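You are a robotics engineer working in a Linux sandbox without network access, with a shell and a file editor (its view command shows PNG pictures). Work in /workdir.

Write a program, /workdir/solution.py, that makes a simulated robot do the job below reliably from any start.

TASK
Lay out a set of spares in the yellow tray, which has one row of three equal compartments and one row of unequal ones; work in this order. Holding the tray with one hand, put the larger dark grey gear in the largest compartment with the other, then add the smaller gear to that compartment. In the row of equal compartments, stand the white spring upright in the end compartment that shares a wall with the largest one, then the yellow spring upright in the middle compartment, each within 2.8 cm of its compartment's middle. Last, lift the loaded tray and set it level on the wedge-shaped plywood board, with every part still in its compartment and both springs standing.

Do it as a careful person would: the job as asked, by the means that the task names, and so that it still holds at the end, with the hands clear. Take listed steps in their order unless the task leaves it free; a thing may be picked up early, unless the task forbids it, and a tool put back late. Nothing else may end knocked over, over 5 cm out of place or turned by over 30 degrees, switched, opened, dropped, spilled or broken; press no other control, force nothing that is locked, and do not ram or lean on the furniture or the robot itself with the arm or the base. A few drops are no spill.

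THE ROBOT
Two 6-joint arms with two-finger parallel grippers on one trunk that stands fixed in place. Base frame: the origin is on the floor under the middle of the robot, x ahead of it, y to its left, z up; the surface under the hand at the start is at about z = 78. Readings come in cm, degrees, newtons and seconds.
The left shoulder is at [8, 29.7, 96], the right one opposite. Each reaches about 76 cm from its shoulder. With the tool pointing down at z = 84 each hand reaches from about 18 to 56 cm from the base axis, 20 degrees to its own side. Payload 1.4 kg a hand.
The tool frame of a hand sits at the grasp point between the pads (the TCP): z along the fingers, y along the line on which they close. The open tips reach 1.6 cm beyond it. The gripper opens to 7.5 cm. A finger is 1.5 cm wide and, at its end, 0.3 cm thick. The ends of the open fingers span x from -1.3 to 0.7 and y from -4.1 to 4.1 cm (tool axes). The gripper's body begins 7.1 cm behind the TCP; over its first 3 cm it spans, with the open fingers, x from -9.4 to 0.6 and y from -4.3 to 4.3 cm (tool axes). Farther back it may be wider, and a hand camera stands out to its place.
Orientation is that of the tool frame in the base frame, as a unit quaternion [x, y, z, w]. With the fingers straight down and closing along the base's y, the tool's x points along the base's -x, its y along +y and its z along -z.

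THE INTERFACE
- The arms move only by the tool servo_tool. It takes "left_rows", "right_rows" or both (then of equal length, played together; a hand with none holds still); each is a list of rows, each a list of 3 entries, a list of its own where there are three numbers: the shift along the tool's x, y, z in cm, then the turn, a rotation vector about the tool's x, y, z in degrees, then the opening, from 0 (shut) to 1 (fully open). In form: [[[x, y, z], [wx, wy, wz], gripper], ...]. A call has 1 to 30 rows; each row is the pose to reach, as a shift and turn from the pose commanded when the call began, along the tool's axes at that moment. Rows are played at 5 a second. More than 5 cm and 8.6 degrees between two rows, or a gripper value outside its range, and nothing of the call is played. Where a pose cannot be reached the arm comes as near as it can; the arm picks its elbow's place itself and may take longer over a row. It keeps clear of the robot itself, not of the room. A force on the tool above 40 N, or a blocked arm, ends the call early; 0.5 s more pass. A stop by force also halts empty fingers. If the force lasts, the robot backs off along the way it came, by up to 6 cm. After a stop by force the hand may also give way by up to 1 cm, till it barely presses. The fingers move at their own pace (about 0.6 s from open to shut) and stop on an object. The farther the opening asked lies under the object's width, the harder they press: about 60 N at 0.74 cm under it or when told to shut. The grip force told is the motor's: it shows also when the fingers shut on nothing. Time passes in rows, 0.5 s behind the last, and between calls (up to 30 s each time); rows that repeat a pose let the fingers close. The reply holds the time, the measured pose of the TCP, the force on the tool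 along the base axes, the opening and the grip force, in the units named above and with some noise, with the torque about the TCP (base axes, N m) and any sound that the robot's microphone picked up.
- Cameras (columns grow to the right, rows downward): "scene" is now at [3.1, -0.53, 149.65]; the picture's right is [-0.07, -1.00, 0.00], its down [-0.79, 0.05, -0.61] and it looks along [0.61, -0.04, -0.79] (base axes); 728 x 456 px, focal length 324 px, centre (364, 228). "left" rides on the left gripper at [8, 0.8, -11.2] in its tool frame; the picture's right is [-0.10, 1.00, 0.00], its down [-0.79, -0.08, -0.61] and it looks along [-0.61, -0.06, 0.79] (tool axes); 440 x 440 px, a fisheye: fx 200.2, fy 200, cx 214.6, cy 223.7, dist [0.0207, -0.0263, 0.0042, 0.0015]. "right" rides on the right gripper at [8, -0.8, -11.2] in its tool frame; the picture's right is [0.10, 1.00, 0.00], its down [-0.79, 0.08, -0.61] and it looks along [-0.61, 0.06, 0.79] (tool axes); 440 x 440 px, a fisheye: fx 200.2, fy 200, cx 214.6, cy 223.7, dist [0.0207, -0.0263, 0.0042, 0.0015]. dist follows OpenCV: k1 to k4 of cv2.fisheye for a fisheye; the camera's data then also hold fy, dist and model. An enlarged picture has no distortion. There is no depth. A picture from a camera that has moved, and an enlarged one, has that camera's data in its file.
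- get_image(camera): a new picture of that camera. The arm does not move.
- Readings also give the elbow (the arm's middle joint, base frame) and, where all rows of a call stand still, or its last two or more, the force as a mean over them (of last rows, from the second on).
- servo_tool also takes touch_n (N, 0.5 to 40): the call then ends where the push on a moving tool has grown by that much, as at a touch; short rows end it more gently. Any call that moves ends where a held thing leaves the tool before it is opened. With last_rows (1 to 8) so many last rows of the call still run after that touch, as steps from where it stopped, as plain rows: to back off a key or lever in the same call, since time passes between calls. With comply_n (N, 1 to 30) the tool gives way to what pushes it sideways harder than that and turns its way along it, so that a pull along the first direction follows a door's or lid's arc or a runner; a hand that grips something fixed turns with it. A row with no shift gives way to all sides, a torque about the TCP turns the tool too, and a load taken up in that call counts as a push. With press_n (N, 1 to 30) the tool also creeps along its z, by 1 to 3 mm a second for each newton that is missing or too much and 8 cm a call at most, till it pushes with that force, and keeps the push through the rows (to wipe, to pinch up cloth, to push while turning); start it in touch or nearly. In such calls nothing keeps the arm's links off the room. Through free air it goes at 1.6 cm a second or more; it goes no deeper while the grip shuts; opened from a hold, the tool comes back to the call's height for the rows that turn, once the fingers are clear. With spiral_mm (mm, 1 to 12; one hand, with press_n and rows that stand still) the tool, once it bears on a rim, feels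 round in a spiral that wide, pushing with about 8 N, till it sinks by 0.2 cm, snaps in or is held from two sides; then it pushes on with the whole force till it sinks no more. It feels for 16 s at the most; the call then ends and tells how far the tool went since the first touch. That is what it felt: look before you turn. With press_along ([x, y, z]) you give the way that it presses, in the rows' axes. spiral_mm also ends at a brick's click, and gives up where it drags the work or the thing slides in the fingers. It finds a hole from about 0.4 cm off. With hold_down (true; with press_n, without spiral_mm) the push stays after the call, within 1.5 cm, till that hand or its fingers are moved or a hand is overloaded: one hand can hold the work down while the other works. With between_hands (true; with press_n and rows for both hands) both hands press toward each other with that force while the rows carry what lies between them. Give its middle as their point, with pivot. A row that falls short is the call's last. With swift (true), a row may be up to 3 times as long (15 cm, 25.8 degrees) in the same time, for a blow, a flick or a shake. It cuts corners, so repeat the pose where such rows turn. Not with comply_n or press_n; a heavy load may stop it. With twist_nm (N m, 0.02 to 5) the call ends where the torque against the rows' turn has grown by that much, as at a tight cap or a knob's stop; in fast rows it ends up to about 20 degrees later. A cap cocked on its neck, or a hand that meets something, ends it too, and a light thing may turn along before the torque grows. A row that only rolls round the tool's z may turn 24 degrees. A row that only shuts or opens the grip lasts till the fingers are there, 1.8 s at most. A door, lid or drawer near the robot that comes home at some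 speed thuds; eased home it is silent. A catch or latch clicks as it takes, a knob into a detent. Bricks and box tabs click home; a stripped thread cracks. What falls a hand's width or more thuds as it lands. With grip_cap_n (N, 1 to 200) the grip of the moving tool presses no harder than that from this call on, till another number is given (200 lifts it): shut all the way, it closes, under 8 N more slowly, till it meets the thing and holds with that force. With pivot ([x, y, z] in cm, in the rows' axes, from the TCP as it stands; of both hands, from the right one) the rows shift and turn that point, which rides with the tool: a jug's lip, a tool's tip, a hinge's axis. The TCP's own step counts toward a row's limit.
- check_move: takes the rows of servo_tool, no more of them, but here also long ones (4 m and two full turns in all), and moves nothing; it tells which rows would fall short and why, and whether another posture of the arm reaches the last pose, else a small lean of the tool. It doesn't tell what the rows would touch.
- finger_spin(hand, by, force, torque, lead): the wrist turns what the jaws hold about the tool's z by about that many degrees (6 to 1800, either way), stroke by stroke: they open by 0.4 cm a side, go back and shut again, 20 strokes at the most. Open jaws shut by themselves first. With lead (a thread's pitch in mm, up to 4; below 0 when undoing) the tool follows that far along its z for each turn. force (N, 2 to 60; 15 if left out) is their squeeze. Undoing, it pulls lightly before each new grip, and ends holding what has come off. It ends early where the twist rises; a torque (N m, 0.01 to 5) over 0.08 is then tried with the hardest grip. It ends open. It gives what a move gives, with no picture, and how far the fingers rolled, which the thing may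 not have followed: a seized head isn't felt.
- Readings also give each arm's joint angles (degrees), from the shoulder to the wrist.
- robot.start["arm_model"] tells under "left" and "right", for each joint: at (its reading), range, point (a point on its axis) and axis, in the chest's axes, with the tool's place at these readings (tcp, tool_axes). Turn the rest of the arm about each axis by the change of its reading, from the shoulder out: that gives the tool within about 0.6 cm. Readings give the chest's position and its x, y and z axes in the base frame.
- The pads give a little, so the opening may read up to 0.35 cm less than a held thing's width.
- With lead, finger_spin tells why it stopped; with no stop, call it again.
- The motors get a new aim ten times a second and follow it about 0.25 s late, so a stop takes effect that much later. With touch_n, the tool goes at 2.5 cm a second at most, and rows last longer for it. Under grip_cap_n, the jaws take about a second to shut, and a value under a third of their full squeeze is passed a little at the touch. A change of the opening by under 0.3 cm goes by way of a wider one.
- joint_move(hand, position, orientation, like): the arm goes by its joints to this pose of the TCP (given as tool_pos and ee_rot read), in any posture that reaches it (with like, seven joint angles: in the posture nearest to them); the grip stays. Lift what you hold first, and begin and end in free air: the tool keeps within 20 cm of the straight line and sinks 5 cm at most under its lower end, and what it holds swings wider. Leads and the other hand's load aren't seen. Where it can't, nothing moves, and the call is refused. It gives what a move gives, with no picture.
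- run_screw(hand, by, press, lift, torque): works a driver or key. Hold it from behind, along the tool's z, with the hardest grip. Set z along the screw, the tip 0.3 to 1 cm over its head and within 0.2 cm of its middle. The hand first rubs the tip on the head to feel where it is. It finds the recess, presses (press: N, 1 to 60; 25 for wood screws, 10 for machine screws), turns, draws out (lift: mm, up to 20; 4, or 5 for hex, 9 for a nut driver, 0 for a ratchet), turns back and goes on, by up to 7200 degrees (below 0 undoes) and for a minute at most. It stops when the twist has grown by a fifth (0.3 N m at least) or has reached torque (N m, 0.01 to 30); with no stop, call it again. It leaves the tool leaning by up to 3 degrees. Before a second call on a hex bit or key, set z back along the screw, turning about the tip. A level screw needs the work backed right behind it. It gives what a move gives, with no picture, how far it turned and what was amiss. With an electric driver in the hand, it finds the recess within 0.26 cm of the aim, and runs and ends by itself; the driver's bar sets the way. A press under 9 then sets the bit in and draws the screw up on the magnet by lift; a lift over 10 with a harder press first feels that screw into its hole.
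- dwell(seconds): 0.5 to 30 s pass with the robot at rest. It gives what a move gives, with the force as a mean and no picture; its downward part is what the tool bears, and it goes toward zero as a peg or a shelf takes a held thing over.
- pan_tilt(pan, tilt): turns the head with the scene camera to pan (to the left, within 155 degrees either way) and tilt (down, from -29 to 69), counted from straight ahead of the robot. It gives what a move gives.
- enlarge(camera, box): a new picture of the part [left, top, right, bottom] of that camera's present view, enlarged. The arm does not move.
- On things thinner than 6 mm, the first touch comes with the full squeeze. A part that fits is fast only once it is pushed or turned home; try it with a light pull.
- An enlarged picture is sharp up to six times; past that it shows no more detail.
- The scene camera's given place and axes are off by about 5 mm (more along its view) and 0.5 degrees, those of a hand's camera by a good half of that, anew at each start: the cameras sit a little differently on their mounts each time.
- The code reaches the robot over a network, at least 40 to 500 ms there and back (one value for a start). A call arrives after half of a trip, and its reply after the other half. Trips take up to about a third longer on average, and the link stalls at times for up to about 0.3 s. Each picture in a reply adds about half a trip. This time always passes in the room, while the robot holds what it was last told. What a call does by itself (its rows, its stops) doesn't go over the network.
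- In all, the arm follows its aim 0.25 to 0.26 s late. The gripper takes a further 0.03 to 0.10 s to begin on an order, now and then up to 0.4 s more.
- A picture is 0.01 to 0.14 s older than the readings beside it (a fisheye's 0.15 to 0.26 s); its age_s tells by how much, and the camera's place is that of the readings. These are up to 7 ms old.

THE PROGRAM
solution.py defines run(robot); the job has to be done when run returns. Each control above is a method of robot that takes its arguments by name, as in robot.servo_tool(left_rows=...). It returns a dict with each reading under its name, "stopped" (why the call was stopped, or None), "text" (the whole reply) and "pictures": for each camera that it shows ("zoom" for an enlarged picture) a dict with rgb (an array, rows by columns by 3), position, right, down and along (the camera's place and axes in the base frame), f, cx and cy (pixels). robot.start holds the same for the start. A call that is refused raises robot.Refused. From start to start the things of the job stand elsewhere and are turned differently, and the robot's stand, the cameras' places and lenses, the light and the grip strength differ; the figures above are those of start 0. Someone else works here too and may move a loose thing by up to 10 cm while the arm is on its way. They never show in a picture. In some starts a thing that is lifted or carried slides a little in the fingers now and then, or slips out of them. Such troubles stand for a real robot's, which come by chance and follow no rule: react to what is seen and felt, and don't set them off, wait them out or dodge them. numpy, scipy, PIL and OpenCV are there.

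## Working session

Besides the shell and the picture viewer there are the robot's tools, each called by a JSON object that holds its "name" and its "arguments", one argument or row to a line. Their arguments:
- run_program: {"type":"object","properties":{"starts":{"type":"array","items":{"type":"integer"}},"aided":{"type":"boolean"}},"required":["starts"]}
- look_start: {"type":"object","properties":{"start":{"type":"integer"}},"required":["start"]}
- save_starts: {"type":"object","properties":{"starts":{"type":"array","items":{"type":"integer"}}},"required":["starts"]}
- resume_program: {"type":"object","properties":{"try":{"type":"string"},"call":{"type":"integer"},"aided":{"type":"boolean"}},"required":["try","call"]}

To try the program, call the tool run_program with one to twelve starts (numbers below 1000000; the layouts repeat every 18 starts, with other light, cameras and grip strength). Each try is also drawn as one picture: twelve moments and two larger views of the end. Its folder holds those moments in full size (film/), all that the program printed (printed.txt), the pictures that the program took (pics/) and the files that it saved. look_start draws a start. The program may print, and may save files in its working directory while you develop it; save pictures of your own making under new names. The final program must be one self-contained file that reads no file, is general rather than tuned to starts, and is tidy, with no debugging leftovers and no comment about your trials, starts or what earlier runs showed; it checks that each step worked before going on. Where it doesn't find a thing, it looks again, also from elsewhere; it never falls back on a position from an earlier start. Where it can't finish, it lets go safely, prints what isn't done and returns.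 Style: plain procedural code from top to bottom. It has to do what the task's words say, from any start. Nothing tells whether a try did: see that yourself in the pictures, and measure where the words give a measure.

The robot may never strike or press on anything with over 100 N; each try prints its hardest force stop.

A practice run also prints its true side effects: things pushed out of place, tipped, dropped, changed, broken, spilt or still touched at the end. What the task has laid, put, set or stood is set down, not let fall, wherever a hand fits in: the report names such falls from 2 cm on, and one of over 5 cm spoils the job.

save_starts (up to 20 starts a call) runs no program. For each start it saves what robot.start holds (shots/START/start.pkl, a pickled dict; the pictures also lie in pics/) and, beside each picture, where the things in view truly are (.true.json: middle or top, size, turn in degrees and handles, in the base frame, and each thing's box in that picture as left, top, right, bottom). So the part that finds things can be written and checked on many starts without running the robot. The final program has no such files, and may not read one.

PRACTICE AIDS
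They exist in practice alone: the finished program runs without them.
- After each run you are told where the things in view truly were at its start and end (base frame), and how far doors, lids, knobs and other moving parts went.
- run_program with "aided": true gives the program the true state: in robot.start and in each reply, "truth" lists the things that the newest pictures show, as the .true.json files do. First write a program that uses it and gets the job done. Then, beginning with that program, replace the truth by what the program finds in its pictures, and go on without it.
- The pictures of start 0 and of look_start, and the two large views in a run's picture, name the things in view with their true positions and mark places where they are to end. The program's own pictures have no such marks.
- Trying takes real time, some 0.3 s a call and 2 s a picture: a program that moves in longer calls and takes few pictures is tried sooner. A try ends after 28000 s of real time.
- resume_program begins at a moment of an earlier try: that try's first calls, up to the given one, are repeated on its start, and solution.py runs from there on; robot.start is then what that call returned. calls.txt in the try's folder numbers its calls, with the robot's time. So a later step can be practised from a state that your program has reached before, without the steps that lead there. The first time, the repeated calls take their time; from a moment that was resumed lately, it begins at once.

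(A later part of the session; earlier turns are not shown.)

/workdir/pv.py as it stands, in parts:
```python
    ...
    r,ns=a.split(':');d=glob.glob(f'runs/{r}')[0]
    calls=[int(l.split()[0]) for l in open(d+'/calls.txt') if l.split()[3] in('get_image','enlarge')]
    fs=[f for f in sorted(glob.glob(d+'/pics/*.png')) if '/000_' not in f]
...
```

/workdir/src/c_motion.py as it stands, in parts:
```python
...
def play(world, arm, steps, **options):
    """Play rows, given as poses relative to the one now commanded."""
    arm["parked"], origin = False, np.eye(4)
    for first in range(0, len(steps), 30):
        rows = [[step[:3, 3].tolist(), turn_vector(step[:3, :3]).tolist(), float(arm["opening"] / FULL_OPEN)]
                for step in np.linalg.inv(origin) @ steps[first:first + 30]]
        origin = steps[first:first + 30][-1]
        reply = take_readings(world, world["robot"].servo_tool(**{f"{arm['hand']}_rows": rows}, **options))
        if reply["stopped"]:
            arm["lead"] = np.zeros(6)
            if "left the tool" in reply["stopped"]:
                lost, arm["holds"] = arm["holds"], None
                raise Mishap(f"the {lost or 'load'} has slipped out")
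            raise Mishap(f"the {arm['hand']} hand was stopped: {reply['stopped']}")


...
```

{"name": "run_program", "arguments": {
  "starts": [700014,700015,700016,700017,700018,700019,700020,700021,700022,700023,700024,700025]
}}

```text
start 700014: the program ran to its end; ended at 364 s after 216 calls; force stops 0; side effects: none; picture: runs/046_start700014/film.png
truly, at the start (base frame, cm): pinion gear middle [44.5, -16.6, 78.7], turned -11.0 degrees; parts tray middle [59.4, -3.2, 79.5], turned 23.0 degrees; parts tray large compartment top [64.2, -4.7, 78.2], turned 23.0 degrees; pinion gear middle [50.7, 14.8, 78.7], turned -104.0 degrees; shock spring middle [50.8, 19.2, 80.2], turned -149.0 degrees; parts tray top [59.4, -3.2, 78.4], turned 23.0 degrees; shock spring middle [40.9, 24.2, 80.2], turned -63.0 degrees; plywood offcut middle [46.3, -35.8, 78.4], turned -178.0 degrees; insulating tape middle [51.0, 32.2, 78.9], turned -90.0 degrees
truly, at the end (base frame, cm): pinion gear middle [47.9, -32.6, 79.9], turned 45.0 degrees; parts tray middle [45.5, -36.0, 80.3], turned 100.0 degrees; parts tray large compartment top [48.0, -31.6, 79.0], turned 100.0 degrees; pinion gear middle [47.1, -29.4, 79.9], turned -109.0 degrees; shock spring middle [41.3, -31.4, 81.4], turned 163.0 degrees; parts tray top [45.5, -36.0, 79.2], turned 100.0 degrees; shock spring middle [42.5, -37.0, 81.4], turned -121.0 degrees; plywood offcut middle [46.3, -35.8, 78.4], turned -178.0 degrees
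truly, parts that move: motor fan rotor turns from 0 (shut) to 360 (open) degrees: 0 at the start, 0 to 0 on the way, 0 at the end; rear left body pad turns from -12 (shut) to 12 (open) degrees: -0 at the start, -0 to -0 on the way, -0 at the end; front left steering knuckle turns from -18 (shut) to 18 (open) degrees: 0 at the start, 0 to 0 on the way, 0 at the end; front left wheel hub turns from 0 (shut) to 360 (open) degrees: -0 at the start, -0 to -0 on the way, -0 at the end; front left body pad turns from -12 (shut) to 12 (open) degrees: -0 at the start, -0 to -0 on the way, -0 at the end; left battery strap turns from 0 (shut) to 100 (open) degrees: -0 at the start, -0 to -0 on the way, -0 at the end
Done: the loaded tray stands on the board.

start 700015: the program ran to its end; ended at 416 s after 224 calls; force stops 0; side effects: none; picture: runs/046_start700015/film.png
truly, at the start (base frame, cm): pinion gear middle [60.4, -15.5, 78.7], turned 126.0 degrees; parts tray middle [60.0, 4.8, 79.5], turned 179.0 degrees; parts tray large compartment top [56.1, 8.0, 78.2], turned 179.0 degrees; pinion gear middle [44.4, 14.9, 78.7], turned -58.0 degrees; shock spring middle [54.2, 15.1, 80.2], turned -55.0 degrees; parts tray top [60.0, 4.8, 78.4], turned 179.0 degrees; shock spring middle [48.9, 16.2, 80.2], turned 133.0 degrees; plywood offcut middle [55.0, -31.9, 78.4], turned 3.0 degrees; insulating tape middle [52.1, 38.0, 78.9], turned -90.0 degrees
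truly, at the end (base frame, cm): pinion gear middle [53.8, -25.3, 79.9], turned 114.0 degrees; parts tray middle [55.5, -31.9, 80.3], turned 130.0 degrees; parts tray large compartment top [55.4, -26.8, 79.0], turned 130.0 degrees; pinion gear middle [56.0, -28.0, 79.9], turned -88.0 degrees; shock spring middle [49.7, -30.0, 81.4], turned -70.0 degrees; parts tray top [55.5, -31.9, 79.2], turned 130.0 degrees; shock spring middle [53.0, -33.6, 81.4], turned 118.0 degrees; plywood offcut middle [55.0, -31.9, 78.4], turned 3.0 degrees
truly, parts that move: front left steering knuckle turns from -18 (shut) to 18 (open) degrees: 0 at the start, 0 to 0 on the way, 0 at the end; motor fan rotor turns from 0 (shut) to 360 (open) degrees: 0 at the start, 0 to 0 on the way, 0 at the end; left battery strap turns from 0 (shut) to 100 (open) degrees: -0 at the start, -0 to -0 on the way, -0 at the end; rear left body pad turns from -12 (shut) to 12 (open) degrees: -0 at the start, -0 to -0 on the way, -0 at the end; front left wheel hub turns from 0 (shut) to 360 (open) degrees: -0 at the start, -0 to -0 on the way, -0 at the end; rear left wheel hub turns from 0 (shut) to 360 (open) degrees: 0 at the start, 0 to 0 on the way, 0 at the end
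Done: the loaded tray stands on the board.

start 700016: the program ran to its end; ended at 340 s after 213 calls; force stops 0; side effects: none; picture: runs/046_start700016/film.png
truly, at the start (base frame, cm): pinion gear middle [46.0, -7.6, 78.7], turned -90.0 degrees; parts tray middle [52.1, 4.0, 79.5], turned 18.0 degrees; parts tray large compartment top [56.8, 2.2, 78.2], turned 18.0 degrees; pinion gear middle [54.2, 33.6, 78.7], turned -26.0 degrees; shock spring middle [61.1, 32.5, 80.2], turned -100.0 degrees; parts tray top [52.1, 4.0, 78.4], turned 18.0 degrees; shock spring middle [45.9, 17.7, 80.2], turned -136.0 degrees; plywood offcut middle [43.1, -33.2, 78.4], turned 1.0 degrees; insulating tape middle [51.0, 42.6, 78.9], turned -90.0 degrees
truly, at the end (base frame, cm): pinion gear middle [43.8, -28.5, 79.9], turned -39.0 degrees; parts tray middle [43.6, -33.0, 80.3], turned 141.0 degrees; parts tray large compartment top [42.6, -28.1, 79.0], turned 141.0 degrees; pinion gear middle [40.6, -26.8, 79.9], turned -81.0 degrees; shock spring middle [37.7, -32.4, 81.4], turned -150.0 degrees; parts tray top [43.6, -33.0, 79.2], turned 141.0 degrees; shock spring middle [41.7, -35.7, 81.4], turned -149.0 degrees; plywood offcut middle [43.1, -33.2, 78.4], turned 1.0 degrees
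truly, parts that move: rear left body pad turns from -12 (shut) to 12 (open) degrees: -0 at the start, -0 to -0 on the way, -0 at the end; front left steering knuckle turns from -18 (shut) to 18 (open) degrees: 0 at the start, 0 to 0 on the way, 0 at the end; motor fan rotor turns from 0 (shut) to 360 (open) degrees: 0 at the start, 0 to 0 on the way, 0 at the end; front left wheel hub turns from 0 (shut) to 360 (open) degrees: -0 at the start, -0 to -0 on the way, -0 at the end; front left body pad turns from -12 (shut) to 12 (open) degrees: -0 at the start, -0 to -0 on the way, -0 at the end; rear left wheel hub turns from 0 (shut) to 360 (open) degrees: 0 at the start, 0 to 0 on the way, 0 at the end
Done: the loaded tray stands on the board.

start 700017: the program ran to its end; ended at 325 s after 210 calls; force stops 0; side effects: none; picture: runs/046_start700017/film.png
truly, at the start (base frame, cm): pinion gear middle [60.9, -17.6, 78.7], turned 7.0 degrees; parts tray middle [56.5, -3.1, 79.5], turned -129.0 degrees; parts tray large compartment top [51.6, -4.1, 78.2], turned -129.0 degrees; pinion gear middle [47.7, 18.2, 78.7], turned -117.0 degrees; shock spring middle [62.5, 28.2, 80.2], turned -32.0 degrees; parts tray top [56.5, -3.1, 78.4], turned -129.0 degrees; shock spring middle [47.2, 23.3, 80.2], turned -99.0 degrees; plywood offcut middle [57.9, -37.0, 78.4], turned -95.0 degrees; insulating tape middle [56.0, 32.3, 78.9], turned -90.0 degrees
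truly, at the end (base frame, cm): pinion gear middle [55.3, -31.4, 79.9], turned -28.0 degrees; parts tray middle [58.0, -37.4, 80.3], turned 140.0 degrees; parts tray large compartment top [57.1, -32.5, 79.0], turned 140.0 degrees; pinion gear middle [58.7, -34.1, 79.9], turned -178.0 degrees; shock spring middle [52.0, -36.7, 81.4], turned -83.0 degrees; parts tray top [58.0, -37.4, 79.2], turned 140.0 degrees; shock spring middle [56.0, -40.1, 81.4], turned -140.0 degrees; plywood offcut middle [57.9, -37.0, 78.4], turned -95.0 degrees
truly, parts that move: left battery strap turns from 0 (shut) to 100 (open) degrees: -0 at the start, -0 to -0 on the way, -0 at the end; rear left wheel hub turns from 0 (shut) to 360 (open) degrees: 0 at the start, 0 to 0 on the way, 0 at the end; rear left body pad turns from -12 (shut) to 12 (open) degrees: -0 at the start, -0 to -0 on the way, -0 at the end; front left steering knuckle turns from -18 (shut) to 18 (open) degrees: 0 at the start, 0 to 0 on the way, 0 at the end; front left wheel hub turns from 0 (shut) to 360 (open) degrees: -0 at the start, -0 to -0 on the way, -0 at the end; motor fan rotor turns from 0 (shut) to 360 (open) degrees: 0 at the start, 0 to 0 on the way, 0 at the end; front left body pad turns from -12 (shut) to 12 (open) degrees: -0 at the start, -0 to -0 on the way, -0 at the end
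Looking again, as the larger gear is not where it should be.
Done: the loaded tray stands on the board.

start 700018: the program ran to its end; ended at 276 s after 175 calls; force stops 0; side effects: none; picture: runs/046_start700018/film.png
truly, at the start (base frame, cm): pinion gear middle [37.3, -19.0, 78.7], turned -57.0 degrees; parts tray middle [45.5, 2.4, 79.5], turned 132.0 degrees; parts tray large compartment top [45.3, 7.4, 78.2], turned 132.0 degrees; pinion gear middle [58.6, 27.6, 78.7], turned -7.0 degrees; shock spring middle [55.7, 20.3, 80.2], turned 141.0 degrees; parts tray top [45.5, 2.4, 78.4], turned 132.0 degrees; shock spring middle [45.5, 16.0, 80.2], turned -78.0 degrees; plywood offcut middle [52.9, -33.4, 78.4], turned -171.0 degrees; insulating tape middle [46.0, 37.4, 78.9], turned -90.0 degrees
truly, at the end (base frame, cm): pinion gear middle [53.0, -27.1, 79.9], turned -49.0 degrees; parts tray middle [52.2, -33.8, 80.3], turned 110.0 degrees; parts tray large compartment top [53.9, -29.0, 79.0], turned 110.0 degrees; pinion gear middle [55.3, -30.8, 79.9], turned -60.0 degrees; shock spring middle [47.5, -30.1, 81.4], turned 91.0 degrees; parts tray top [52.2, -33.8, 79.2], turned 110.0 degrees; shock spring middle [49.4, -35.2, 81.4], turned -127.0 degrees; plywood offcut middle [52.9, -33.4, 78.4], turned -171.0 degrees; marker pen middle [42.0, -83.0, 78.9], turned -70.0 degrees; insulating tape middle [46.0, 37.4, 78.9], turned -90.0 degrees
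truly, parts that move: motor fan rotor turns from 0 (shut) to 360 (open) degrees: 0 at the start, 0 to 0 on the way, 0 at the end; front left steering knuckle turns from -18 (shut) to 18 (open) degrees: 0 at the start, 0 to 0 on the way, 0 at the end; left battery strap turns from 0 (shut) to 100 (open) degrees: -0 at the start, -0 to -0 on the way, -0 at the end; rear left body pad turns from -12 (shut) to 12 (open) degrees: -0 at the start, -0 to -0 on the way, -0 at the end; front left wheel hub turns from 0 (shut) to 360 (open) degrees: -0 at the start, -0 to -0 on the way, -0 at the end; rear left wheel hub turns from 0 (shut) to 360 (open) degrees: 0 at the start, 0 to 0 on the way, 0 at the end; front left body pad turns from -12 (shut) to 12 (open) degrees: -0 at the start, -0 to -0 on the way, -0 at the end
Done: the loaded tray stands on the board.

start 700019: the program ran to its end; ended at 387 s after 212 calls; force stops 0; side effects: none; picture: runs/046_start700019/film.png
truly, at the start (base frame, cm): pinion gear middle [55.4, -1.4, 78.7], turned -86.0 degrees; parts tray middle [43.0, 16.0, 79.5], turned 5.0 degrees; parts tray large compartment top [47.1, 13.1, 78.2], turned 5.0 degrees; pinion gear middle [59.3, 34.4, 78.7], turned -153.0 degrees; shock spring middle [55.1, 35.2, 80.2], turned 31.0 degrees; parts tray top [43.0, 16.0, 78.4], turned 5.0 degrees; shock spring middle [53.4, 30.4, 80.2], turned 48.0 degrees; plywood offcut middle [46.6, -26.3, 78.4], turned -7.0 degrees; insulating tape middle [46.0, 45.1, 78.9], turned -90.0 degrees
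truly, at the end (base frame, cm): pinion gear middle [46.7, -20.0, 79.9], turned -114.0 degrees; parts tray middle [46.8, -26.3, 80.3], turned 120.0 degrees; parts tray large compartment top [47.7, -21.3, 79.0], turned 120.0 degrees; pinion gear middle [48.9, -23.7, 79.9], turned 157.0 degrees; shock spring middle [41.6, -23.6, 81.4], turned -45.0 degrees; parts tray top [46.8, -26.3, 79.2], turned 120.0 degrees; shock spring middle [44.3, -27.9, 81.4], turned 15.0 degrees; plywood offcut middle [46.6, -26.3, 78.4], turned -7.0 degrees; insulating tape middle [46.0, 45.1, 78.9], turned -90.0 degrees; marker pen middle [42.0, -88.0, 78.9], turned -70.0 degrees
truly, parts that move: rear left body pad turns from -12 (shut) to 12 (open) degrees: -0 at the start, -0 to -0 on the way, -0 at the end; front left wheel hub turns from 0 (shut) to 360 (open) degrees: -0 at the start, -0 to -0 on the way, -0 at the end; front left steering knuckle turns from -18 (shut) to 18 (open) degrees: 0 at the start, 0 to 0 on the way, 0 at the end; motor fan rotor turns from 0 (shut) to 360 (open) degrees: 0 at the start, 0 to 0 on the way, 0 at the end; front left body pad turns from -12 (shut) to 12 (open) degrees: -0 at the start, -0 to -0 on the way, -0 at the end; rear left wheel hub turns from 0 (shut) to 360 (open) degrees: 0 at the start, 0 to 0 on the way, 0 at the end
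Done: the loaded tray stands on the board.

start 700020: the program ran to its end; ended at 314 s after 184 calls; force stops 0; side effects: none; picture: runs/046_start700020/film.png
truly, at the start (base frame, cm): pinion gear middle [34.6, 7.9, 78.7], turned 13.0 degrees; parts tray middle [54.1, 19.7, 79.5], turned -151.0 degrees; parts tray large compartment top [49.1, 20.6, 78.2], turned -151.0 degrees; pinion gear middle [56.3, 34.3, 78.7], turned -122.0 degrees; shock spring middle [50.5, 37.4, 80.2], turned 88.0 degrees; parts tray top [54.1, 19.7, 78.4], turned -151.0 degrees; shock spring middle [40.5, 41.3, 80.2], turned -156.0 degrees; plywood offcut middle [41.5, -21.9, 78.4], turned 19.0 degrees; insulating tape middle [46.0, 49.7, 78.9], turned -90.0 degrees
truly, at the end (base frame, cm): pinion gear middle [38.3, -16.1, 79.9], turned 24.0 degrees; parts tray middle [42.0, -21.8, 80.3], turned 150.0 degrees; parts tray large compartment top [40.2, -17.0, 79.0], turned 150.0 degrees; pinion gear middle [42.4, -18.4, 79.9], turned -141.0 degrees; shock spring middle [36.1, -22.1, 81.4], turned 63.0 degrees; parts tray top [42.0, -21.8, 79.2], turned 150.0 degrees; shock spring middle [40.3, -24.7, 81.4], turned 167.0 degrees; plywood offcut middle [41.5, -21.9, 78.4], turned 19.0 degrees; insulating tape middle [46.0, 49.7, 78.9], turned -90.0 degrees; marker pen middle [42.0, -88.0, 78.9], turned -70.0 degrees
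truly, parts that move: front left steering knuckle turns from -18 (shut) to 18 (open) degrees: 0 at the start, 0 to 0 on the way, 0 at the end; rear left body pad turns from -12 (shut) to 12 (open) degrees: -0 at the start, -0 to -0 on the way, -0 at the end; motor fan rotor turns from 0 (shut) to 360 (open) degrees: 0 at the start, 0 to 0 on the way, 0 at the end; front left wheel hub turns from 0 (shut) to 360 (open) degrees: -0 at the start, -0 to -0 on the way, -0 at the end; front left body pad turns from -12 (shut) to 12 (open) degrees: -0 at the start, -0 to -0 on the way, -0 at the end; rear left wheel hub turns from 0 (shut) to 360 (open) degrees: 0 at the start, 0 to 0 on the way, 0 at the end; left battery strap turns from 0 (shut) to 100 (open) degrees: -0 at the start, -0 to -0 on the way, -0 at the end
Done: the loaded tray stands on the board.

start 700021: the program ran to its end; ended at 486 s after 255 calls; force stops 0; side effects: none; picture: runs/046_start700021/film.png
truly, at the start (base frame, cm): pinion gear middle [45.9, -19.6, 78.7], turned -100.0 degrees; parts tray middle [59.6, -15.0, 79.5], turned 65.0 degrees; parts tray large compartment top [64.1, -12.8, 78.2], turned 65.0 degrees; pinion gear middle [49.3, 12.0, 78.7], turned -85.0 degrees; shock spring middle [49.6, 3.0, 80.2], turned 51.0 degrees; parts tray top [59.6, -15.0, 78.4], turned 65.0 degrees; shock spring middle [43.3, -0.3, 80.2], turned 172.0 degrees; plywood offcut middle [52.0, -48.1, 78.4], turned 74.0 degrees; insulating tape middle [51.0, 26.5, 78.9], turned -90.0 degrees
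truly, at the end (base frame, cm): pinion gear middle [58.1, -49.4, 79.9], turned 158.0 degrees; parts tray middle [51.8, -47.3, 80.3], turned 10.0 degrees; parts tray large compartment top [56.2, -49.8, 79.0], turned 10.0 degrees; pinion gear middle [54.9, -49.9, 79.9], turned 114.0 degrees; shock spring middle [56.1, -43.3, 81.4], turned -70.0 degrees; parts tray top [51.8, -47.3, 79.2], turned 10.0 degrees; shock spring middle [51.3, -44.4, 81.4], turned 105.0 degrees; plywood offcut middle [52.0, -48.1, 78.4], turned 74.0 degrees
truly, parts that move: front left steering knuckle turns from -18 (shut) to 18 (open) degrees: 0 at the start, 0 to 0 on the way, 0 at the end; motor fan rotor turns from 0 (shut) to 360 (open) degrees: 0 at the start, 0 to 0 on the way, 0 at the end; rear left body pad turns from -12 (shut) to 12 (open) degrees: -0 at the start, -0 to -0 on the way, -0 at the end; left battery strap turns from 0 (shut) to 100 (open) degrees: -0 at the start, -0 to -0 on the way, -0 at the end; rear left wheel hub turns from 0 (shut) to 360 (open) degrees: 0 at the start, 0 to 0 on the way, 0 at the end; front left wheel hub turns from 0 (shut) to 360 (open) degrees: -0 at the start, -0 to -0 on the way, -0 at the end
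Looking again, as the tray is not where it should be.
Done: the loaded tray stands on the board.

start 700022: the program ran to its end; ended at 350 s after 212 calls; force stops 0; side effects: none; picture: runs/046_start700022/film.png
truly, at the start (base frame, cm): pinion gear middle [58.9, -23.9, 78.7], turned 107.0 degrees; parts tray middle [48.9, -10.6, 79.5], turned -9.0 degrees; parts tray large compartment top [52.3, -14.4, 78.2], turned -9.0 degrees; pinion gear middle [64.4, 7.8, 78.7], turned -131.0 degrees; shock spring middle [59.9, 16.1, 80.2], turned -77.0 degrees; parts tray top [48.9, -10.6, 78.4], turned -9.0 degrees; shock spring middle [43.3, 6.8, 80.2], turned -152.0 degrees; plywood offcut middle [56.6, -43.1, 78.4], turned 3.0 degrees; insulating tape middle [51.0, 21.9, 78.9], turned -90.0 degrees
truly, at the end (base frame, cm): pinion gear middle [54.8, -36.7, 79.9], turned 117.0 degrees; parts tray middle [57.5, -43.0, 80.3], turned 140.0 degrees; parts tray large compartment top [56.6, -38.0, 79.0], turned 140.0 degrees; pinion gear middle [58.1, -39.5, 79.9], turned -152.0 degrees; shock spring middle [51.7, -42.2, 81.4], turned -102.0 degrees; parts tray top [57.5, -43.0, 79.2], turned 140.0 degrees; shock spring middle [55.2, -45.5, 81.4], turned -147.0 degrees; plywood offcut middle [56.6, -43.1, 78.4], turned 3.0 degrees
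truly, parts that move: front left steering knuckle turns from -18 (shut) to 18 (open) degrees: 0 at the start, 0 to 0 on the way, 0 at the end; motor fan rotor turns from 0 (shut) to 360 (open) degrees: 0 at the start, 0 to 0 on the way, 0 at the end; rear left body pad turns from -12 (shut) to 12 (open) degrees: -0 at the start, -0 to -0 on the way, -0 at the end; left battery strap turns from 0 (shut) to 100 (open) degrees: -0 at the start, -0 to -0 on the way, -0 at the end; front left wheel hub turns from 0 (shut) to 360 (open) degrees: -0 at the start, -0 to -0 on the way, -0 at the end; front left body pad turns from -12 (shut) to 12 (open) degrees: -0 at the start, -0 to -0 on the way, -0 at the end; rear left wheel hub turns from 0 (shut) to 360 (open) degrees: 0 at the start, 0 to 0 on the way, 0 at the end
Done: the loaded tray stands on the board.

start 700023: the program ran to its end; ended at 375 s after 224 calls; force stops 0; side effects: none; picture: runs/046_start700023/film.png
truly, at the start (base frame, cm): pinion gear middle [49.8, -26.7, 78.7], turned -73.0 degrees; parts tray middle [53.7, -9.1, 79.5], turned -117.0 degrees; parts tray large compartment top [49.1, -11.1, 78.2], turned -117.0 degrees; pinion gear middle [59.8, 11.5, 78.7], turned 72.0 degrees; shock spring middle [56.8, 20.8, 80.2], turned 149.0 degrees; parts tray top [53.7, -9.1, 78.4], turned -117.0 degrees; shock spring middle [52.8, 13.3, 80.2], turned 124.0 degrees; plywood offcut middle [55.9, -45.8, 78.4], turned 155.0 degrees; insulating tape middle [51.0, 30.6, 78.9], turned -90.0 degrees
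truly, at the end (base frame, cm): pinion gear middle [59.1, -40.0, 79.9], turned -99.0 degrees; parts tray middle [55.3, -45.4, 80.3], turned 80.0 degrees; parts tray large compartment top [59.1, -42.1, 79.0], turned 80.0 degrees; pinion gear middle [58.4, -44.2, 79.9], turned -14.0 degrees; shock spring middle [52.8, -39.9, 81.4], turned 75.0 degrees; parts tray top [55.3, -45.4, 79.2], turned 80.0 degrees; shock spring middle [51.9, -45.0, 81.4], turned 38.0 degrees; plywood offcut middle [55.9, -45.8, 78.4], turned 155.0 degrees; marker pen middle [47.0, -83.0, 78.9], turned -70.0 degrees
truly, parts that move: rear left body pad turns from -12 (shut) to 12 (open) degrees: -0 at the start, -0 to -0 on the way, -0 at the end; rear left wheel hub turns from 0 (shut) to 360 (open) degrees: 0 at the start, 0 to 0 on the way, 0 at the end; front left wheel hub turns from 0 (shut) to 360 (open) degrees: -0 at the start, -0 to -0 on the way, -0 at the end; front left steering knuckle turns from -18 (shut) to 18 (open) degrees: 0 at the start, 0 to 0 on the way, 0 at the end; motor fan rotor turns from 0 (shut) to 360 (open) degrees: 0 at the start, 0 to 0 on the way, 0 at the end; left battery strap turns from 0 (shut) to 100 (open) degrees: -0 at the start, -0 to -0 on the way, -0 at the end
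Done: the loaded tray stands on the board.

start 700024: the program ran to its end; ended at 351 s after 209 calls; force stops 0; side effects: none; picture: runs/046_start700024/film.png
truly, at the start (base frame, cm): pinion gear middle [39.4, -0.5, 78.7], turned -77.0 degrees; parts tray middle [45.8, 14.6, 79.5], turned 52.0 degrees; parts tray large compartment top [50.7, 15.7, 78.2], turned 52.0 degrees; pinion gear middle [44.9, 38.0, 78.7], turned 27.0 degrees; shock spring middle [60.8, 19.8, 80.2], turned -148.0 degrees; parts tray top [45.8, 14.6, 78.4], turned 52.0 degrees; shock spring middle [57.4, 32.4, 80.2], turned -112.0 degrees; plywood offcut middle [49.0, -24.1, 78.4], turned 152.0 degrees; insulating tape middle [51.0, 46.3, 78.9], turned -90.0 degrees
truly, at the end (base frame, cm): pinion gear middle [52.4, -18.9, 79.9], turned -159.0 degrees; parts tray middle [48.5, -23.8, 80.3], turned 80.0 degrees; parts tray large compartment top [52.4, -20.5, 79.0], turned 80.0 degrees; pinion gear middle [51.8, -23.0, 79.9], turned -94.0 degrees; shock spring middle [46.3, -18.7, 81.4], turned 171.0 degrees; parts tray top [48.5, -23.8, 79.2], turned 80.0 degrees; shock spring middle [45.3, -23.3, 81.4], turned 169.0 degrees; plywood offcut middle [49.0, -24.1, 78.4], turned 152.0 degrees; insulating tape middle [51.0, 46.3, 78.9], turned -90.0 degrees
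truly, parts that move: front left steering knuckle turns from -18 (shut) to 18 (open) degrees: 0 at the start, 0 to 0 on the way, 0 at the end; rear left body pad turns from -12 (shut) to 12 (open) degrees: -0 at the start, -0 to -0 on the way, -0 at the end; motor fan rotor turns from 0 (shut) to 360 (open) degrees: 0 at the start, 0 to 0 on the way, 0 at the end; front left body pad turns from -12 (shut) to 12 (open) degrees: -0 at the start, -0 to -0 on the way, -0 at the end; front left wheel hub turns from 0 (shut) to 360 (open) degrees: -0 at the start, -0 to -0 on the way, -0 at the end; rear left wheel hub turns from 0 (shut) to 360 (open) degrees: 0 at the start, 0 to 0 on the way, 0 at the end; left battery strap turns from 0 (shut) to 100 (open) degrees: -0 at the start, -0 to -0 on the way, -0 at the end
Done: the loaded tray stands on the board.

start 700025: the program ran to its end; ended at 700 s after 355 calls; force stops 9, the hardest at 40 N; side effects: none; picture: runs/046_start700025/film.png
truly, at the start (base frame, cm): pinion gear middle [51.0, -15.0, 78.7], turned -90.0 degrees; parts tray middle [53.8, -2.5, 79.5], turned 22.0 degrees; parts tray large compartment top [58.6, -4.1, 78.2], turned 22.0 degrees; pinion gear middle [62.4, 36.0, 78.7], turned 128.0 degrees; shock spring middle [54.9, 13.2, 80.2], turned -54.0 degrees; parts tray top [53.8, -2.5, 78.4], turned 22.0 degrees; shock spring middle [46.8, 27.0, 80.2], turned 51.0 degrees; plywood offcut middle [58.0, -34.5, 78.4], turned 158.0 degrees; insulating tape middle [56.0, 35.3, 78.9], turned -90.0 degrees
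truly, at the end (base frame, cm): pinion gear middle [48.0, 3.2, 79.1], turned -101.0 degrees; parts tray middle [48.3, -2.6, 79.5], turned 130.0 degrees; parts tray large compartment top [48.3, 2.5, 78.2], turned 130.0 degrees; pinion gear middle [50.2, 0.6, 79.1], turned 73.0 degrees; shock spring middle [43.2, -0.8, 80.6], turned -75.0 degrees; parts tray top [48.3, -2.6, 78.4], turned 130.0 degrees; shock spring middle [46.9, -5.3, 80.6], turned 20.0 degrees; plywood offcut middle [58.0, -34.5, 78.4], turned 158.0 degrees; rear left wheel nut middle [85.0, -12.6, 88.0], turned -90.0 degrees; rear left wheel hub middle [86.2, -12.6, 88.0], turned to 0.0 degrees (shut 0.0, open 360.0); rear left wheel middle [87.2, -12.6, 88.0], turned -90.0 degrees; rear left tyre warmer middle [87.1, -12.6, 87.9], turned -90.0 degrees; insulating tape middle [56.0, 35.3, 78.9], turned -90.0 degrees; hex driver middle [85.3, -37.0, 79.2], turned -2.0 degrees; front left wheel nut middle [85.0, 20.4, 88.0], turned -90.0 degrees; front left wheel hub middle [86.2, 20.4, 88.0], turned to -0.0 degrees (shut 0.0, open 360.0)
truly, parts that move: front left steering knuckle turns from -18 (shut) to 18 (open) degrees: 0 at the start, 0 to 0 on the way, 0 at the end; motor fan rotor turns from 0 (shut) to 360 (open) degrees: 0 at the start, 0 to 0 on the way, 0 at the end; front left wheel hub turns from 0 (shut) to 360 (open) degrees: -0 at the start, -0 to -0 on the way, -0 at the end; rear left wheel hub turns from 0 (shut) to 360 (open) degrees: 0 at the start, 0 to 0 on the way, 0 at the end; left battery strap turns from 0 (shut) to 100 (open) degrees: -0 at the start, -0 to -0 on the way, -0 at the end; rear left body pad turns from -12 (shut) to 12 (open) degrees: -0 at the start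, -0 to -0 on the way, -0 at the end
Looking again, as the tray is not where it should be.
Looking again, as the smaller gear is not where it should be.
Looking again, as the smaller gear is not where it should be.
Looking again, as the smaller gear is not where it should be.
Looking again, as the right hand was stopped: stopped in row 1 (right hand): the force on the tool passed its limit at 40 N (the readings are from after the stop); the commanded pose is now the measured one.
Looking again, as the right hand was stopped: stopped in row 4 (right hand): the force on the tool passed its limit at 40 N (the readings are from after the stop); the commanded pose is now the measured one.
Looking again, as the right hand was stopped: stopped in row 4 (right hand): the force on the tool passed its limit at 40 N (the readings are from after the stop); the commanded pose is now the measured one.
Looking again, as the right hand was stopped: stopped in row 4 (right hand): the force on the tool passed its limit at 40 N (the readings are from after the stop); the commanded pose is now the measured one.
Looking again, as the right hand was stopped: stopped in row 6 (right hand): the force on the tool passed its limit at 40 N (the readings are from after the stop); the commanded pose is now the measured one.
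Looking again, as the right hand was stopped: stopped in row 5 (right hand): the force on the tool passed its limit at 40 N (the readings are from after the stop); the commanded pose is now the measured one.
Looking again, as the right hand was stopped: stopped in row 5 (right hand): the force on the tool passed its limit at 40 N (the readings are from after the stop); the commanded pose is now the measured one.
Not done: the tray is not on the board
```

View /workdir/runs/046_start700025/film.png

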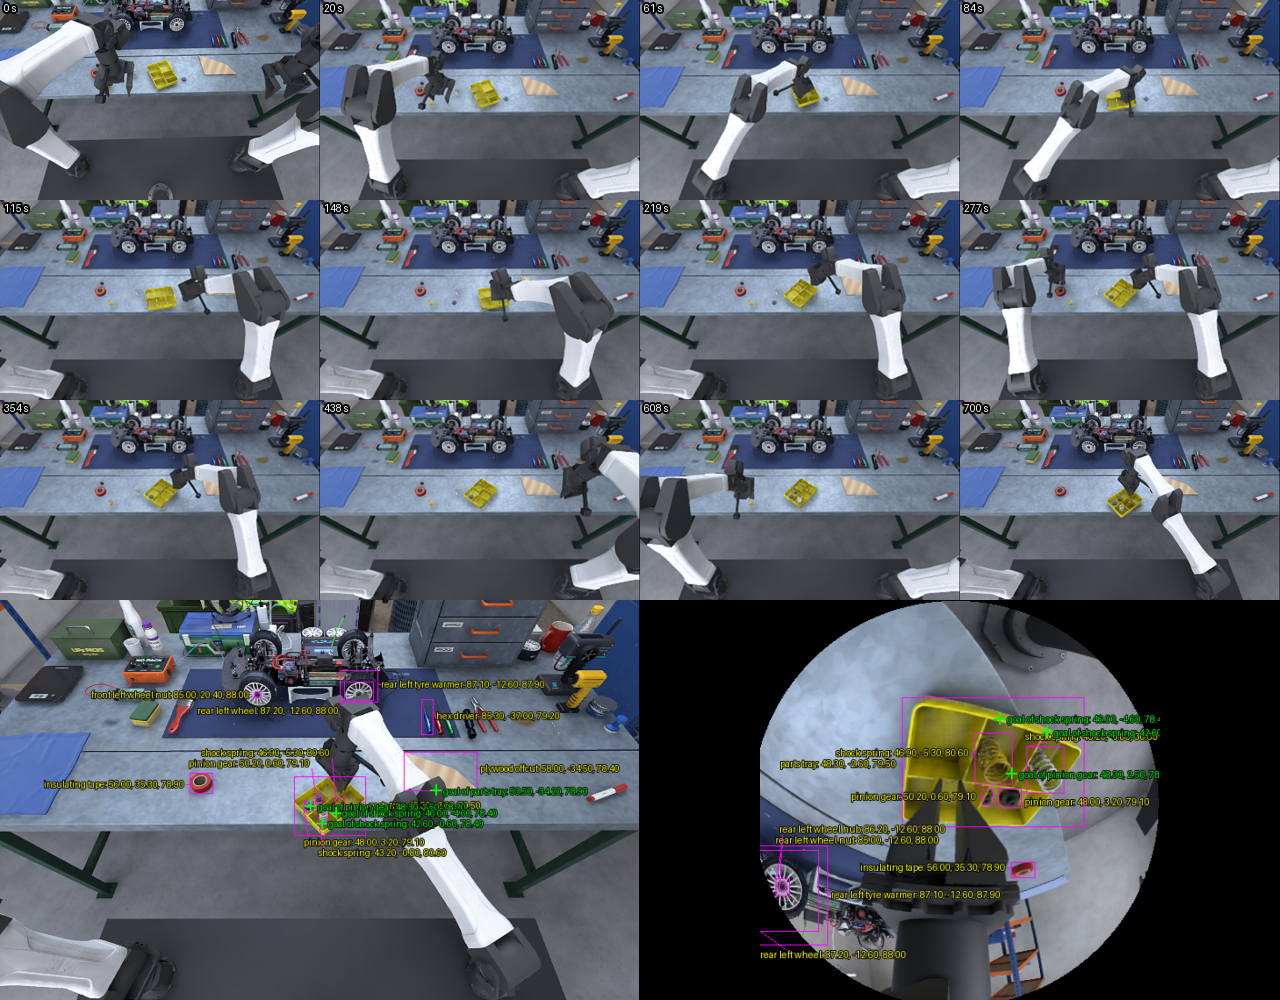

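```bash
cd /workdir && ls runs/046_start700025 && awk '{printf "%s %s %s | ", $1,$2,$4} END{print ""}' runs/046_start700025/calls.txt | sed 's/servo_tool/s/g; s/get_image/g/g; s/enlarge/e/g' | tail -c 2500; cat pv.py; cat src/c_motion.py
```

```text
calls.txt
film
film.png
pics
printed.txt
solution.py
.4 s | 187 358.0 s | 188 359.7 s | 189 361.1 s | 190 363.7 s | 191 369.4 s | 192 371.1 joint_move | 193 371.4 e | 194 371.9 e | 195 372.4 e | 196 373.1 e | 197 383.3 joint_move | 198 389.0 s | 199 389.3 g | 200 391.3 s | 201 393.5 s | 202 393.8 g | 203 395.8 s | 204 396.1 g | 205 398.6 joint_move | 206 404.8 s | 207 405.1 g | 208 405.9 e | 209 407.8 s | 210 410.2 s | 211 410.5 g | 212 411.2 e | 213 413.2 s | 214 415.9 s | 215 422.1 s | 216 423.8 joint_move | 217 425.4 s | 218 428.1 s | 219 429.5 s | 220 432.1 s | 221 437.8 s | 222 439.5 joint_move | 223 439.8 e | 224 440.3 e | 225 440.8 e | 226 441.6 e | 227 451.9 joint_move | 228 458.8 s | 229 460.0 s | 230 460.3 g | 231 461.2 e | 232 463.1 s | 233 465.4 s | 234 465.7 g | 235 466.4 e | 236 469.8 s | 237 472.0 s | 238 474.4 s | 239 474.7 g | 240 476.8 s | 241 479.1 s | 242 480.8 s | 243 483.4 s | 244 483.7 g | 245 484.5 e | 246 492.0 s | 247 493.1 s | 248 494.9 joint_move | 249 496.6 joint_move | 250 502.2 s | 251 502.6 g | 252 504.5 s | 253 506.8 s | 254 507.1 g | 255 509.0 s | 256 509.3 g | 257 511.8 joint_move | 258 517.6 s | 259 517.9 g | 260 518.7 e | 261 520.6 s | 262 522.8 s | 263 523.1 g | 264 523.8 e | 265 526.8 s | 266 529.0 s | 267 532.8 s | 268 533.1 g | 269 535.7 s | 270 536.0 g | 271 538.0 s | 272 540.4 s | 273 542.0 s | 274 544.6 s | 275 544.9 g | 276 545.6 e | 277 552.0 s | 278 553.7 joint_move | 279 555.3 s | 280 558.1 s | 281 564.3 s | 282 566.0 joint_move | 283 567.9 joint_move | 284 574.7 s | 285 575.0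 g | 286 575.8 e | 287 577.7 s | 288 579.9 s | 289 580.2 g | 290 581.0 e | 291 583.8 s | 292 586.0 s | 293 587.7 s | 294 588.0 g | 295 591.4 s | 296 591.7 g | 297 593.8 s | 298 596.1 s | 299 597.5 s | 300 600.1 s | 301 600.5 g | 302 601.2 e | 303 607.7 s | 304 608.1 g | 305 608.8 e | 306 610.7 s | 307 613.1 s | 308 613.4 g | 309 614.2 e | 310 617.3 s | 311 619.5 s | 312 622.8 s | 313 623.1 g | 314 627.1 s | 315 627.4 g | 316 629.5 s | 317 631.6 s | 318 633.2 s | 319 635.9 s | 320 636.3 g | 321 637.0 e | 322 645.2 s | 323 647.0 joint_move | 324 648.8 joint_move | 325 655.6 s | 326 656.8 s | 327 657.1 g | 328 659.3 s | 329 661.7 s | 330 662.1 g | 331 664.1 s | 332 664.4 g | 333 666.7 s | 334 667.0 g | 335 669.7 s | 336 670.1 g | 337 672.3 s | 338 672.6 g | 339 673.8 s | 340 675.5 s | 341 677.4 s | 342 678.8 s | 343 680.4 s | 344 681.9 s | 345 683.4 s | 346 684.9 s | 347 686.4 s | 348 687.9 s | 349 689.8 s | 350 691.2 s | 351 693.1 s | 352 694.6 s | 353 696.3 s | 354 697.7 s | 355 699.4 s | 
"""python3 pv.py run:n,n ... pictures of an unaided run by call number"""
import sys,glob,cv2,numpy as np
ims=[]
for a in sys.argv[1:]:
    r,ns=a.split(':');d=glob.glob(f'runs/{r}')[0]
    calls=[int(l.split()[0]) for l in open(d+'/calls.txt') if l.split()[3] in('get_image','enlarge')]
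    fs=[f for f in sorted(glob.glob(d+'/pics/*.png')) if '/000_' not in f]
    assert len(fs)==len(calls),(len(fs),len(calls))
    for n in ns.split(','):
        im=cv2.imread(fs[calls.index(int(n))]);h,w=im.shape[:2];im=im[:,(w-h)//2:(w+h)//2] if w>h else im
        im=cv2.resize(im,(320,320),interpolation=cv2.INTER_AREA);cv2.putText(im,f'{r[-3:]}:{n}',(5,22),0,0.7,(0,0,255),2);ims.append(im)
ims+=[0*im]*(-len(ims)%4)
cv2.imwrite('v/a.png',np.vstack([np.hstack(ims[i:i+4]) for i in range(0,len(ims),4)]))


# ---------------------------------------------------------------- the arms

def new_arm(start, hand):
    """An arm's geometry and all that is kept track of for it."""
    model, chest = start["arm_model"][hand], np.array(start["chest position"])
    points, axes = model["point"] + chest, np.array(model["axis"])
    wrist = points[6] + axes[6] * ((points[5] - points[6]) @ axes[6])
    outward = np.cross(axes[1], [0, 0, 1])
    links = np.array([points[3] - points[1], points[4] - points[3], wrist - points[4]])
    leans = np.degrees(np.arctan2(links @ outward, links[:, 2]))
    limits = np.delete(np.array(model["range"], float), 2, 0)
    limits[2, 0] = LEAST_ELBOW_BEND
    return dict(hand=hand, base=np.r_[points[0, :2], points[1, 2]], step=(points[1] - points[0]) @ outward,
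                lengths=norm(links), zero=wrap(np.diff(np.r_[0, leans]) - np.array(model["at"])[[1, 3, 4]]),
                wrist=np.array(model["tool_axes"]) @ (wrist - model["tcp"] - chest), sense=axes[0, 2], limits=limits,
                lead=np.zeros(6), shift=np.zeros(3), twist=np.zeros(3), tip_offset=None, gains=np.ones(3),
                opening=FULL_OPEN, holds=None, in_hand=None, claim=None, parked=False)


def joints_for(arm, poses):
    """The six joint angles for poses of the tool, as the motors read them."""
    rotation = poses[..., :3, :3]
    wrist = poses[..., :3, 3] + rotation @ arm["wrist"] - arm["base"]
    azimuth = np.arctan2(wrist[..., 1], wrist[..., 0])
    outward = np.stack([np.cos(azimuth), np.sin(azimuth), 0 * azimuth], -1)
    sideways = np.einsum("...i,...ij->j...", np.cross([0, 0, 1], outward), rotation)
    pitch = np.arctan2((rotation[..., 2] * outward).sum(-1), rotation[..., 2, 2]) % (2 * np.pi)
    upper, fore, last = arm["lengths"]
    out = norm(wrist[..., :2]) - arm["step"] - last * np.sin(pitch)
    up = wrist[..., 2] - last * np.cos(pitch)
    bend = np.arccos(np.clip((out ** 2 + up ** 2 - upper ** 2 - fore ** 2) / (2 * upper * fore), -1, 1))
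    lift = np.arctan2(out, up) - np.arctan2(fore * np.sin(bend), upper + fore * np.cos(bend))
    sway, roll = np.arcsin(np.clip(sideways[2], -1, 1)), np.arctan2(-sideways[0], sideways[1])
    sense = arm["sense"]
    angles = np.stack([sense * azimuth, lift, bend, pitch - lift - bend, np.pi / 2 - sense * sway, -sense * roll], -1)
    return np.degrees(angles) - np.r_[0, arm["zero"], 0, 0]


def pose_for(arm, joints):
    """The tool's pose for six joint angles."""
    sense, leans = arm["sense"], np.cumsum(joints[1:4] + arm["zero"])
    spin = turn([0, 0, sense * joints[0]])
    rotation = spin @ turn([0, leans[2], 0]) @ turn([sense * (joints[4] - 90), 0, 0]) @ turn([0, 0, sense * joints[5]])
    out, up = arm["lengths"] @ np.sin(np.radians(leans)), arm["lengths"] @ np.cos(np.radians(leans))
    return frame(arm["base"] + spin @ [arm["step"] + out, 0, up] - rotation @ arm["wrist"], rotation)


def azimuth_of(arm, points):
    return np.degrees(np.arctan2(points[..., 1] - arm["base"][1], points[..., 0] - arm["base"][0]))


def tool_pose(point, heading, tilt, short=0.0):
    """The tool so far short of a point, with its fingers closing level, pointing down and by tilt toward heading."""
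    return frame(point, turn([0, 0, heading]) @ turn([0, 180 - tilt, 0])) @ frame([0, 0, -short])


def corrected(arm, poses, sense=1):
    """From poses as the motors read them to poses on the map, or back with sense -1."""
    spins = turn(azimuth_of(arm, poses[..., :3, 3])[..., None] * [0, 0, 1])
    poses = poses.copy()
    poses[..., :3, :3] = turn(sense * spins @ arm["twist"]) @ poses[..., :3, :3]
    poses[..., :3, 3] += sense * arm["shift"]
    return poses


def joints_at(arm, poses):
    """The joint angles for poses on the map."""
    return joints_for(arm, corrected(arm, np.asarray(poses), -1))


def joint_room(arm, joints):
    """How many degrees are left to the nearest joint limit."""
    return np.minimum(joints - arm["limits"][:, 0], arm["limits"][:, 1] - joints).min(-1)


def hand_pose(arm):
    return corrected(arm, arm["read"])


def take_readings(world, reply):
    for hand in SIDE:
        world[hand]["read"] = frame(reply[f"{hand}_tool_pos"], Rotation.from_quat(reply[f"{hand}_ee_rot"]).as_matrix())
        world[hand]["width"] = reply[f"{hand}_gripper_width"]
    return reply


def play(world, arm, steps, **options):
    """Play rows, given as poses relative to the one now commanded."""
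    arm["parked"], origin = False, np.eye(4)
    for first in range(0, len(steps), 30):
        rows = [[step[:3, 3].tolist(), turn_vector(step[:3, :3]).tolist(), float(arm["opening"] / FULL_OPEN)]
                for step in np.linalg.inv(origin) @ steps[first:first + 30]]
        origin = steps[first:first + 30][-1]
        reply = take_readings(world, world["robot"].servo_tool(**{f"{arm['hand']}_rows": rows}, **options))
        if reply["stopped"]:
            arm["lead"] = np.zeros(6)
            if "left the tool" in reply["stopped"]:
                lost, arm["holds"] = arm["holds"], None
                raise Mishap(f"the {lost or 'load'} has slipped out")
            raise Mishap(f"the {arm['hand']} hand was stopped: {reply['stopped']}")


def paced(arm, poses, speed):
    """A path taken at about this speed in cm/s, starting and ending softly, as one pose a row."""
    lengths = [max(distance, angle / 1.7, 1e-6) for distance, angle in map(apart, poses[:-1], poses[1:])]
    lengths = np.maximum(lengths, speed * (abs(np.diff(joints_at(arm, poses), axis=0)) / JOINT_SPEEDS).max(1))
    ends = np.r_[0, np.cumsum(lengths)]
    count = int(ends[-1] / (speed / 5)) + 2
    strides = np.minimum(np.minimum(np.arange(count), np.arange(count)[::-1]) + 1, 3)
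    reached = np.cumsum(strides) / strides.sum() * ends[-1]
    pieces = np.minimum(np.searchsorted(ends, reached), len(lengths)) - 1
    return [between(poses[i], poses[i + 1], [(at - ends[i]) / lengths[i]])[0] for i, at in zip(pieces, reached)]


def follow(world, arm, path, speed):
    """Follow a path on the map. Each joint is led by as much as friction holds it back."""
    before = joints_for(arm, arm["read"])
    wanted = joints_at(arm, paced(arm, path, speed))
    lead, aims = arm["lead"], [pose_for(arm, before + arm["lead"])]
    for joints, step in zip(wanted, np.diff(np.vstack([before, wanted]), axis=0)):
        lead = np.clip(lead + 8 * step, -JOINT_LAG, JOINT_LAG)
        aim = pose_for(arm, joints + lead)
        count = int(max(np.array(apart(aims[-1], aim)) / ROW_LIMITS)) + 1
        aims.extend(between(aims[-1], aim, np.arange(1, count + 1) / count))
    play(world, arm, np.linalg.inv(aims[0]) @ np.array(aims[1:] + 2 * aims[-1:]))
    behind = wanted[-1] + lead - joints_for(arm, arm["read"])
    arm["lead"] = np.where(abs(lead) == JOINT_LAG, lead, np.clip(behind, -JOINT_LAG, JOINT_LAG))


def move(world, arm, target, speed=6.0):
    """Go straight to a pose on the map."""
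    if not close_to(hand_pose(arm), target, 0.14, 1.0):
        follow(world, arm, [hand_pose(arm), target], speed)


def go_up(world, arm, by, speed=6.0):
    """Go straight up. An arm that was pressing down falls short at first."""
    target = raised(hand_pose(arm), by)
    move(world, arm, target, speed)
    if hand_pose(arm)[2, 3] < target[2, 3] - 0.6:
        move(world, arm, target, speed)


def set_fingers(world, arm, opening, force=200):
    arm["opening"] = min(opening, FULL_OPEN)
    play(world, arm, np.tile(np.eye(4), (3, 1, 1)), grip_cap_n=force)


def drawn_in(arm, outward):
    azimuth = outward * SIDE[arm["hand"]]
    return tool_pose([*(arm["base"][:2] + turn([0, 0, azimuth])[:2, 0] * 33), BENCH + PARK_HEIGHT], azimuth, 20)


def swing(world, arm, outward):
    """Swing the drawn-in arm round its base, high over the bench."""
    pose = drawn_in(arm, outward)
    joints = joints_for(arm, pose)
    reply = take_readings(world, world["robot"].joint_move(
        hand=arm["hand"], position=pose[:3, 3].tolist(), like=np.insert(joints, 2, 0).tolist(),
        orientation=Rotation.from_matrix(pose[:3, :3]).as_quat().tolist()))
    arm["lead"], arm["parked"] = np.clip(joints - joints_for(arm, arm["read"]), -JOINT_LAG, JOINT_LAG), False
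    if reply["stopped"]:
        raise Mishap(f"the {arm['hand']} arm was stopped: {reply['stopped']}")


def route(arm, start, end, height, bulge=0.0):
    """Poses that lead up to a height, across in a bow and down, drawn in where the arm would be stretched."""
    shares = np.linspace(0, 1, 17)
    azimuths = azimuth_of(arm, np.array([start, end])[:, :3, 3])
    spin = np.diff(azimuths + wrap([yaw_of(start), yaw_of(end)] - azimuths))[0]
    across = between(start, frame(end[:3, 3], turn([0, 0, -spin]) @ end[:3, :3]), shares)
    across[:, :3, :3] = turn(np.outer(shares, [0, 0, spin])) @ across[:, :3, :3]
    way = end[:3, 3] - start[:3, 3]
    across[:, :3, 3] += np.outer(np.sin(np.pi * shares), np.cross([0, 0, bulge], way) / max(norm(way), 1))
    across[:, 2, 3] = max(BENCH + height, min(start[2, 3], end[2, 3]))
    for _ in range(30):
        stretched = joints_at(arm, across)[:, 2] < EASY_ELBOW_BEND
        inward = arm["base"][:2] - across[:, :2, 3]
        across[:, :2, 3] += 0.4 * stretched[:, None] * inward / norm(inward)[:, None]
        if not stretched.any():
            break
    up, down = between(start, across[0], [0, 0.33, 0.66]), between(across[-1], end, [0.33, 0.66, 1])
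    return np.concatenate([up, across, down])
```

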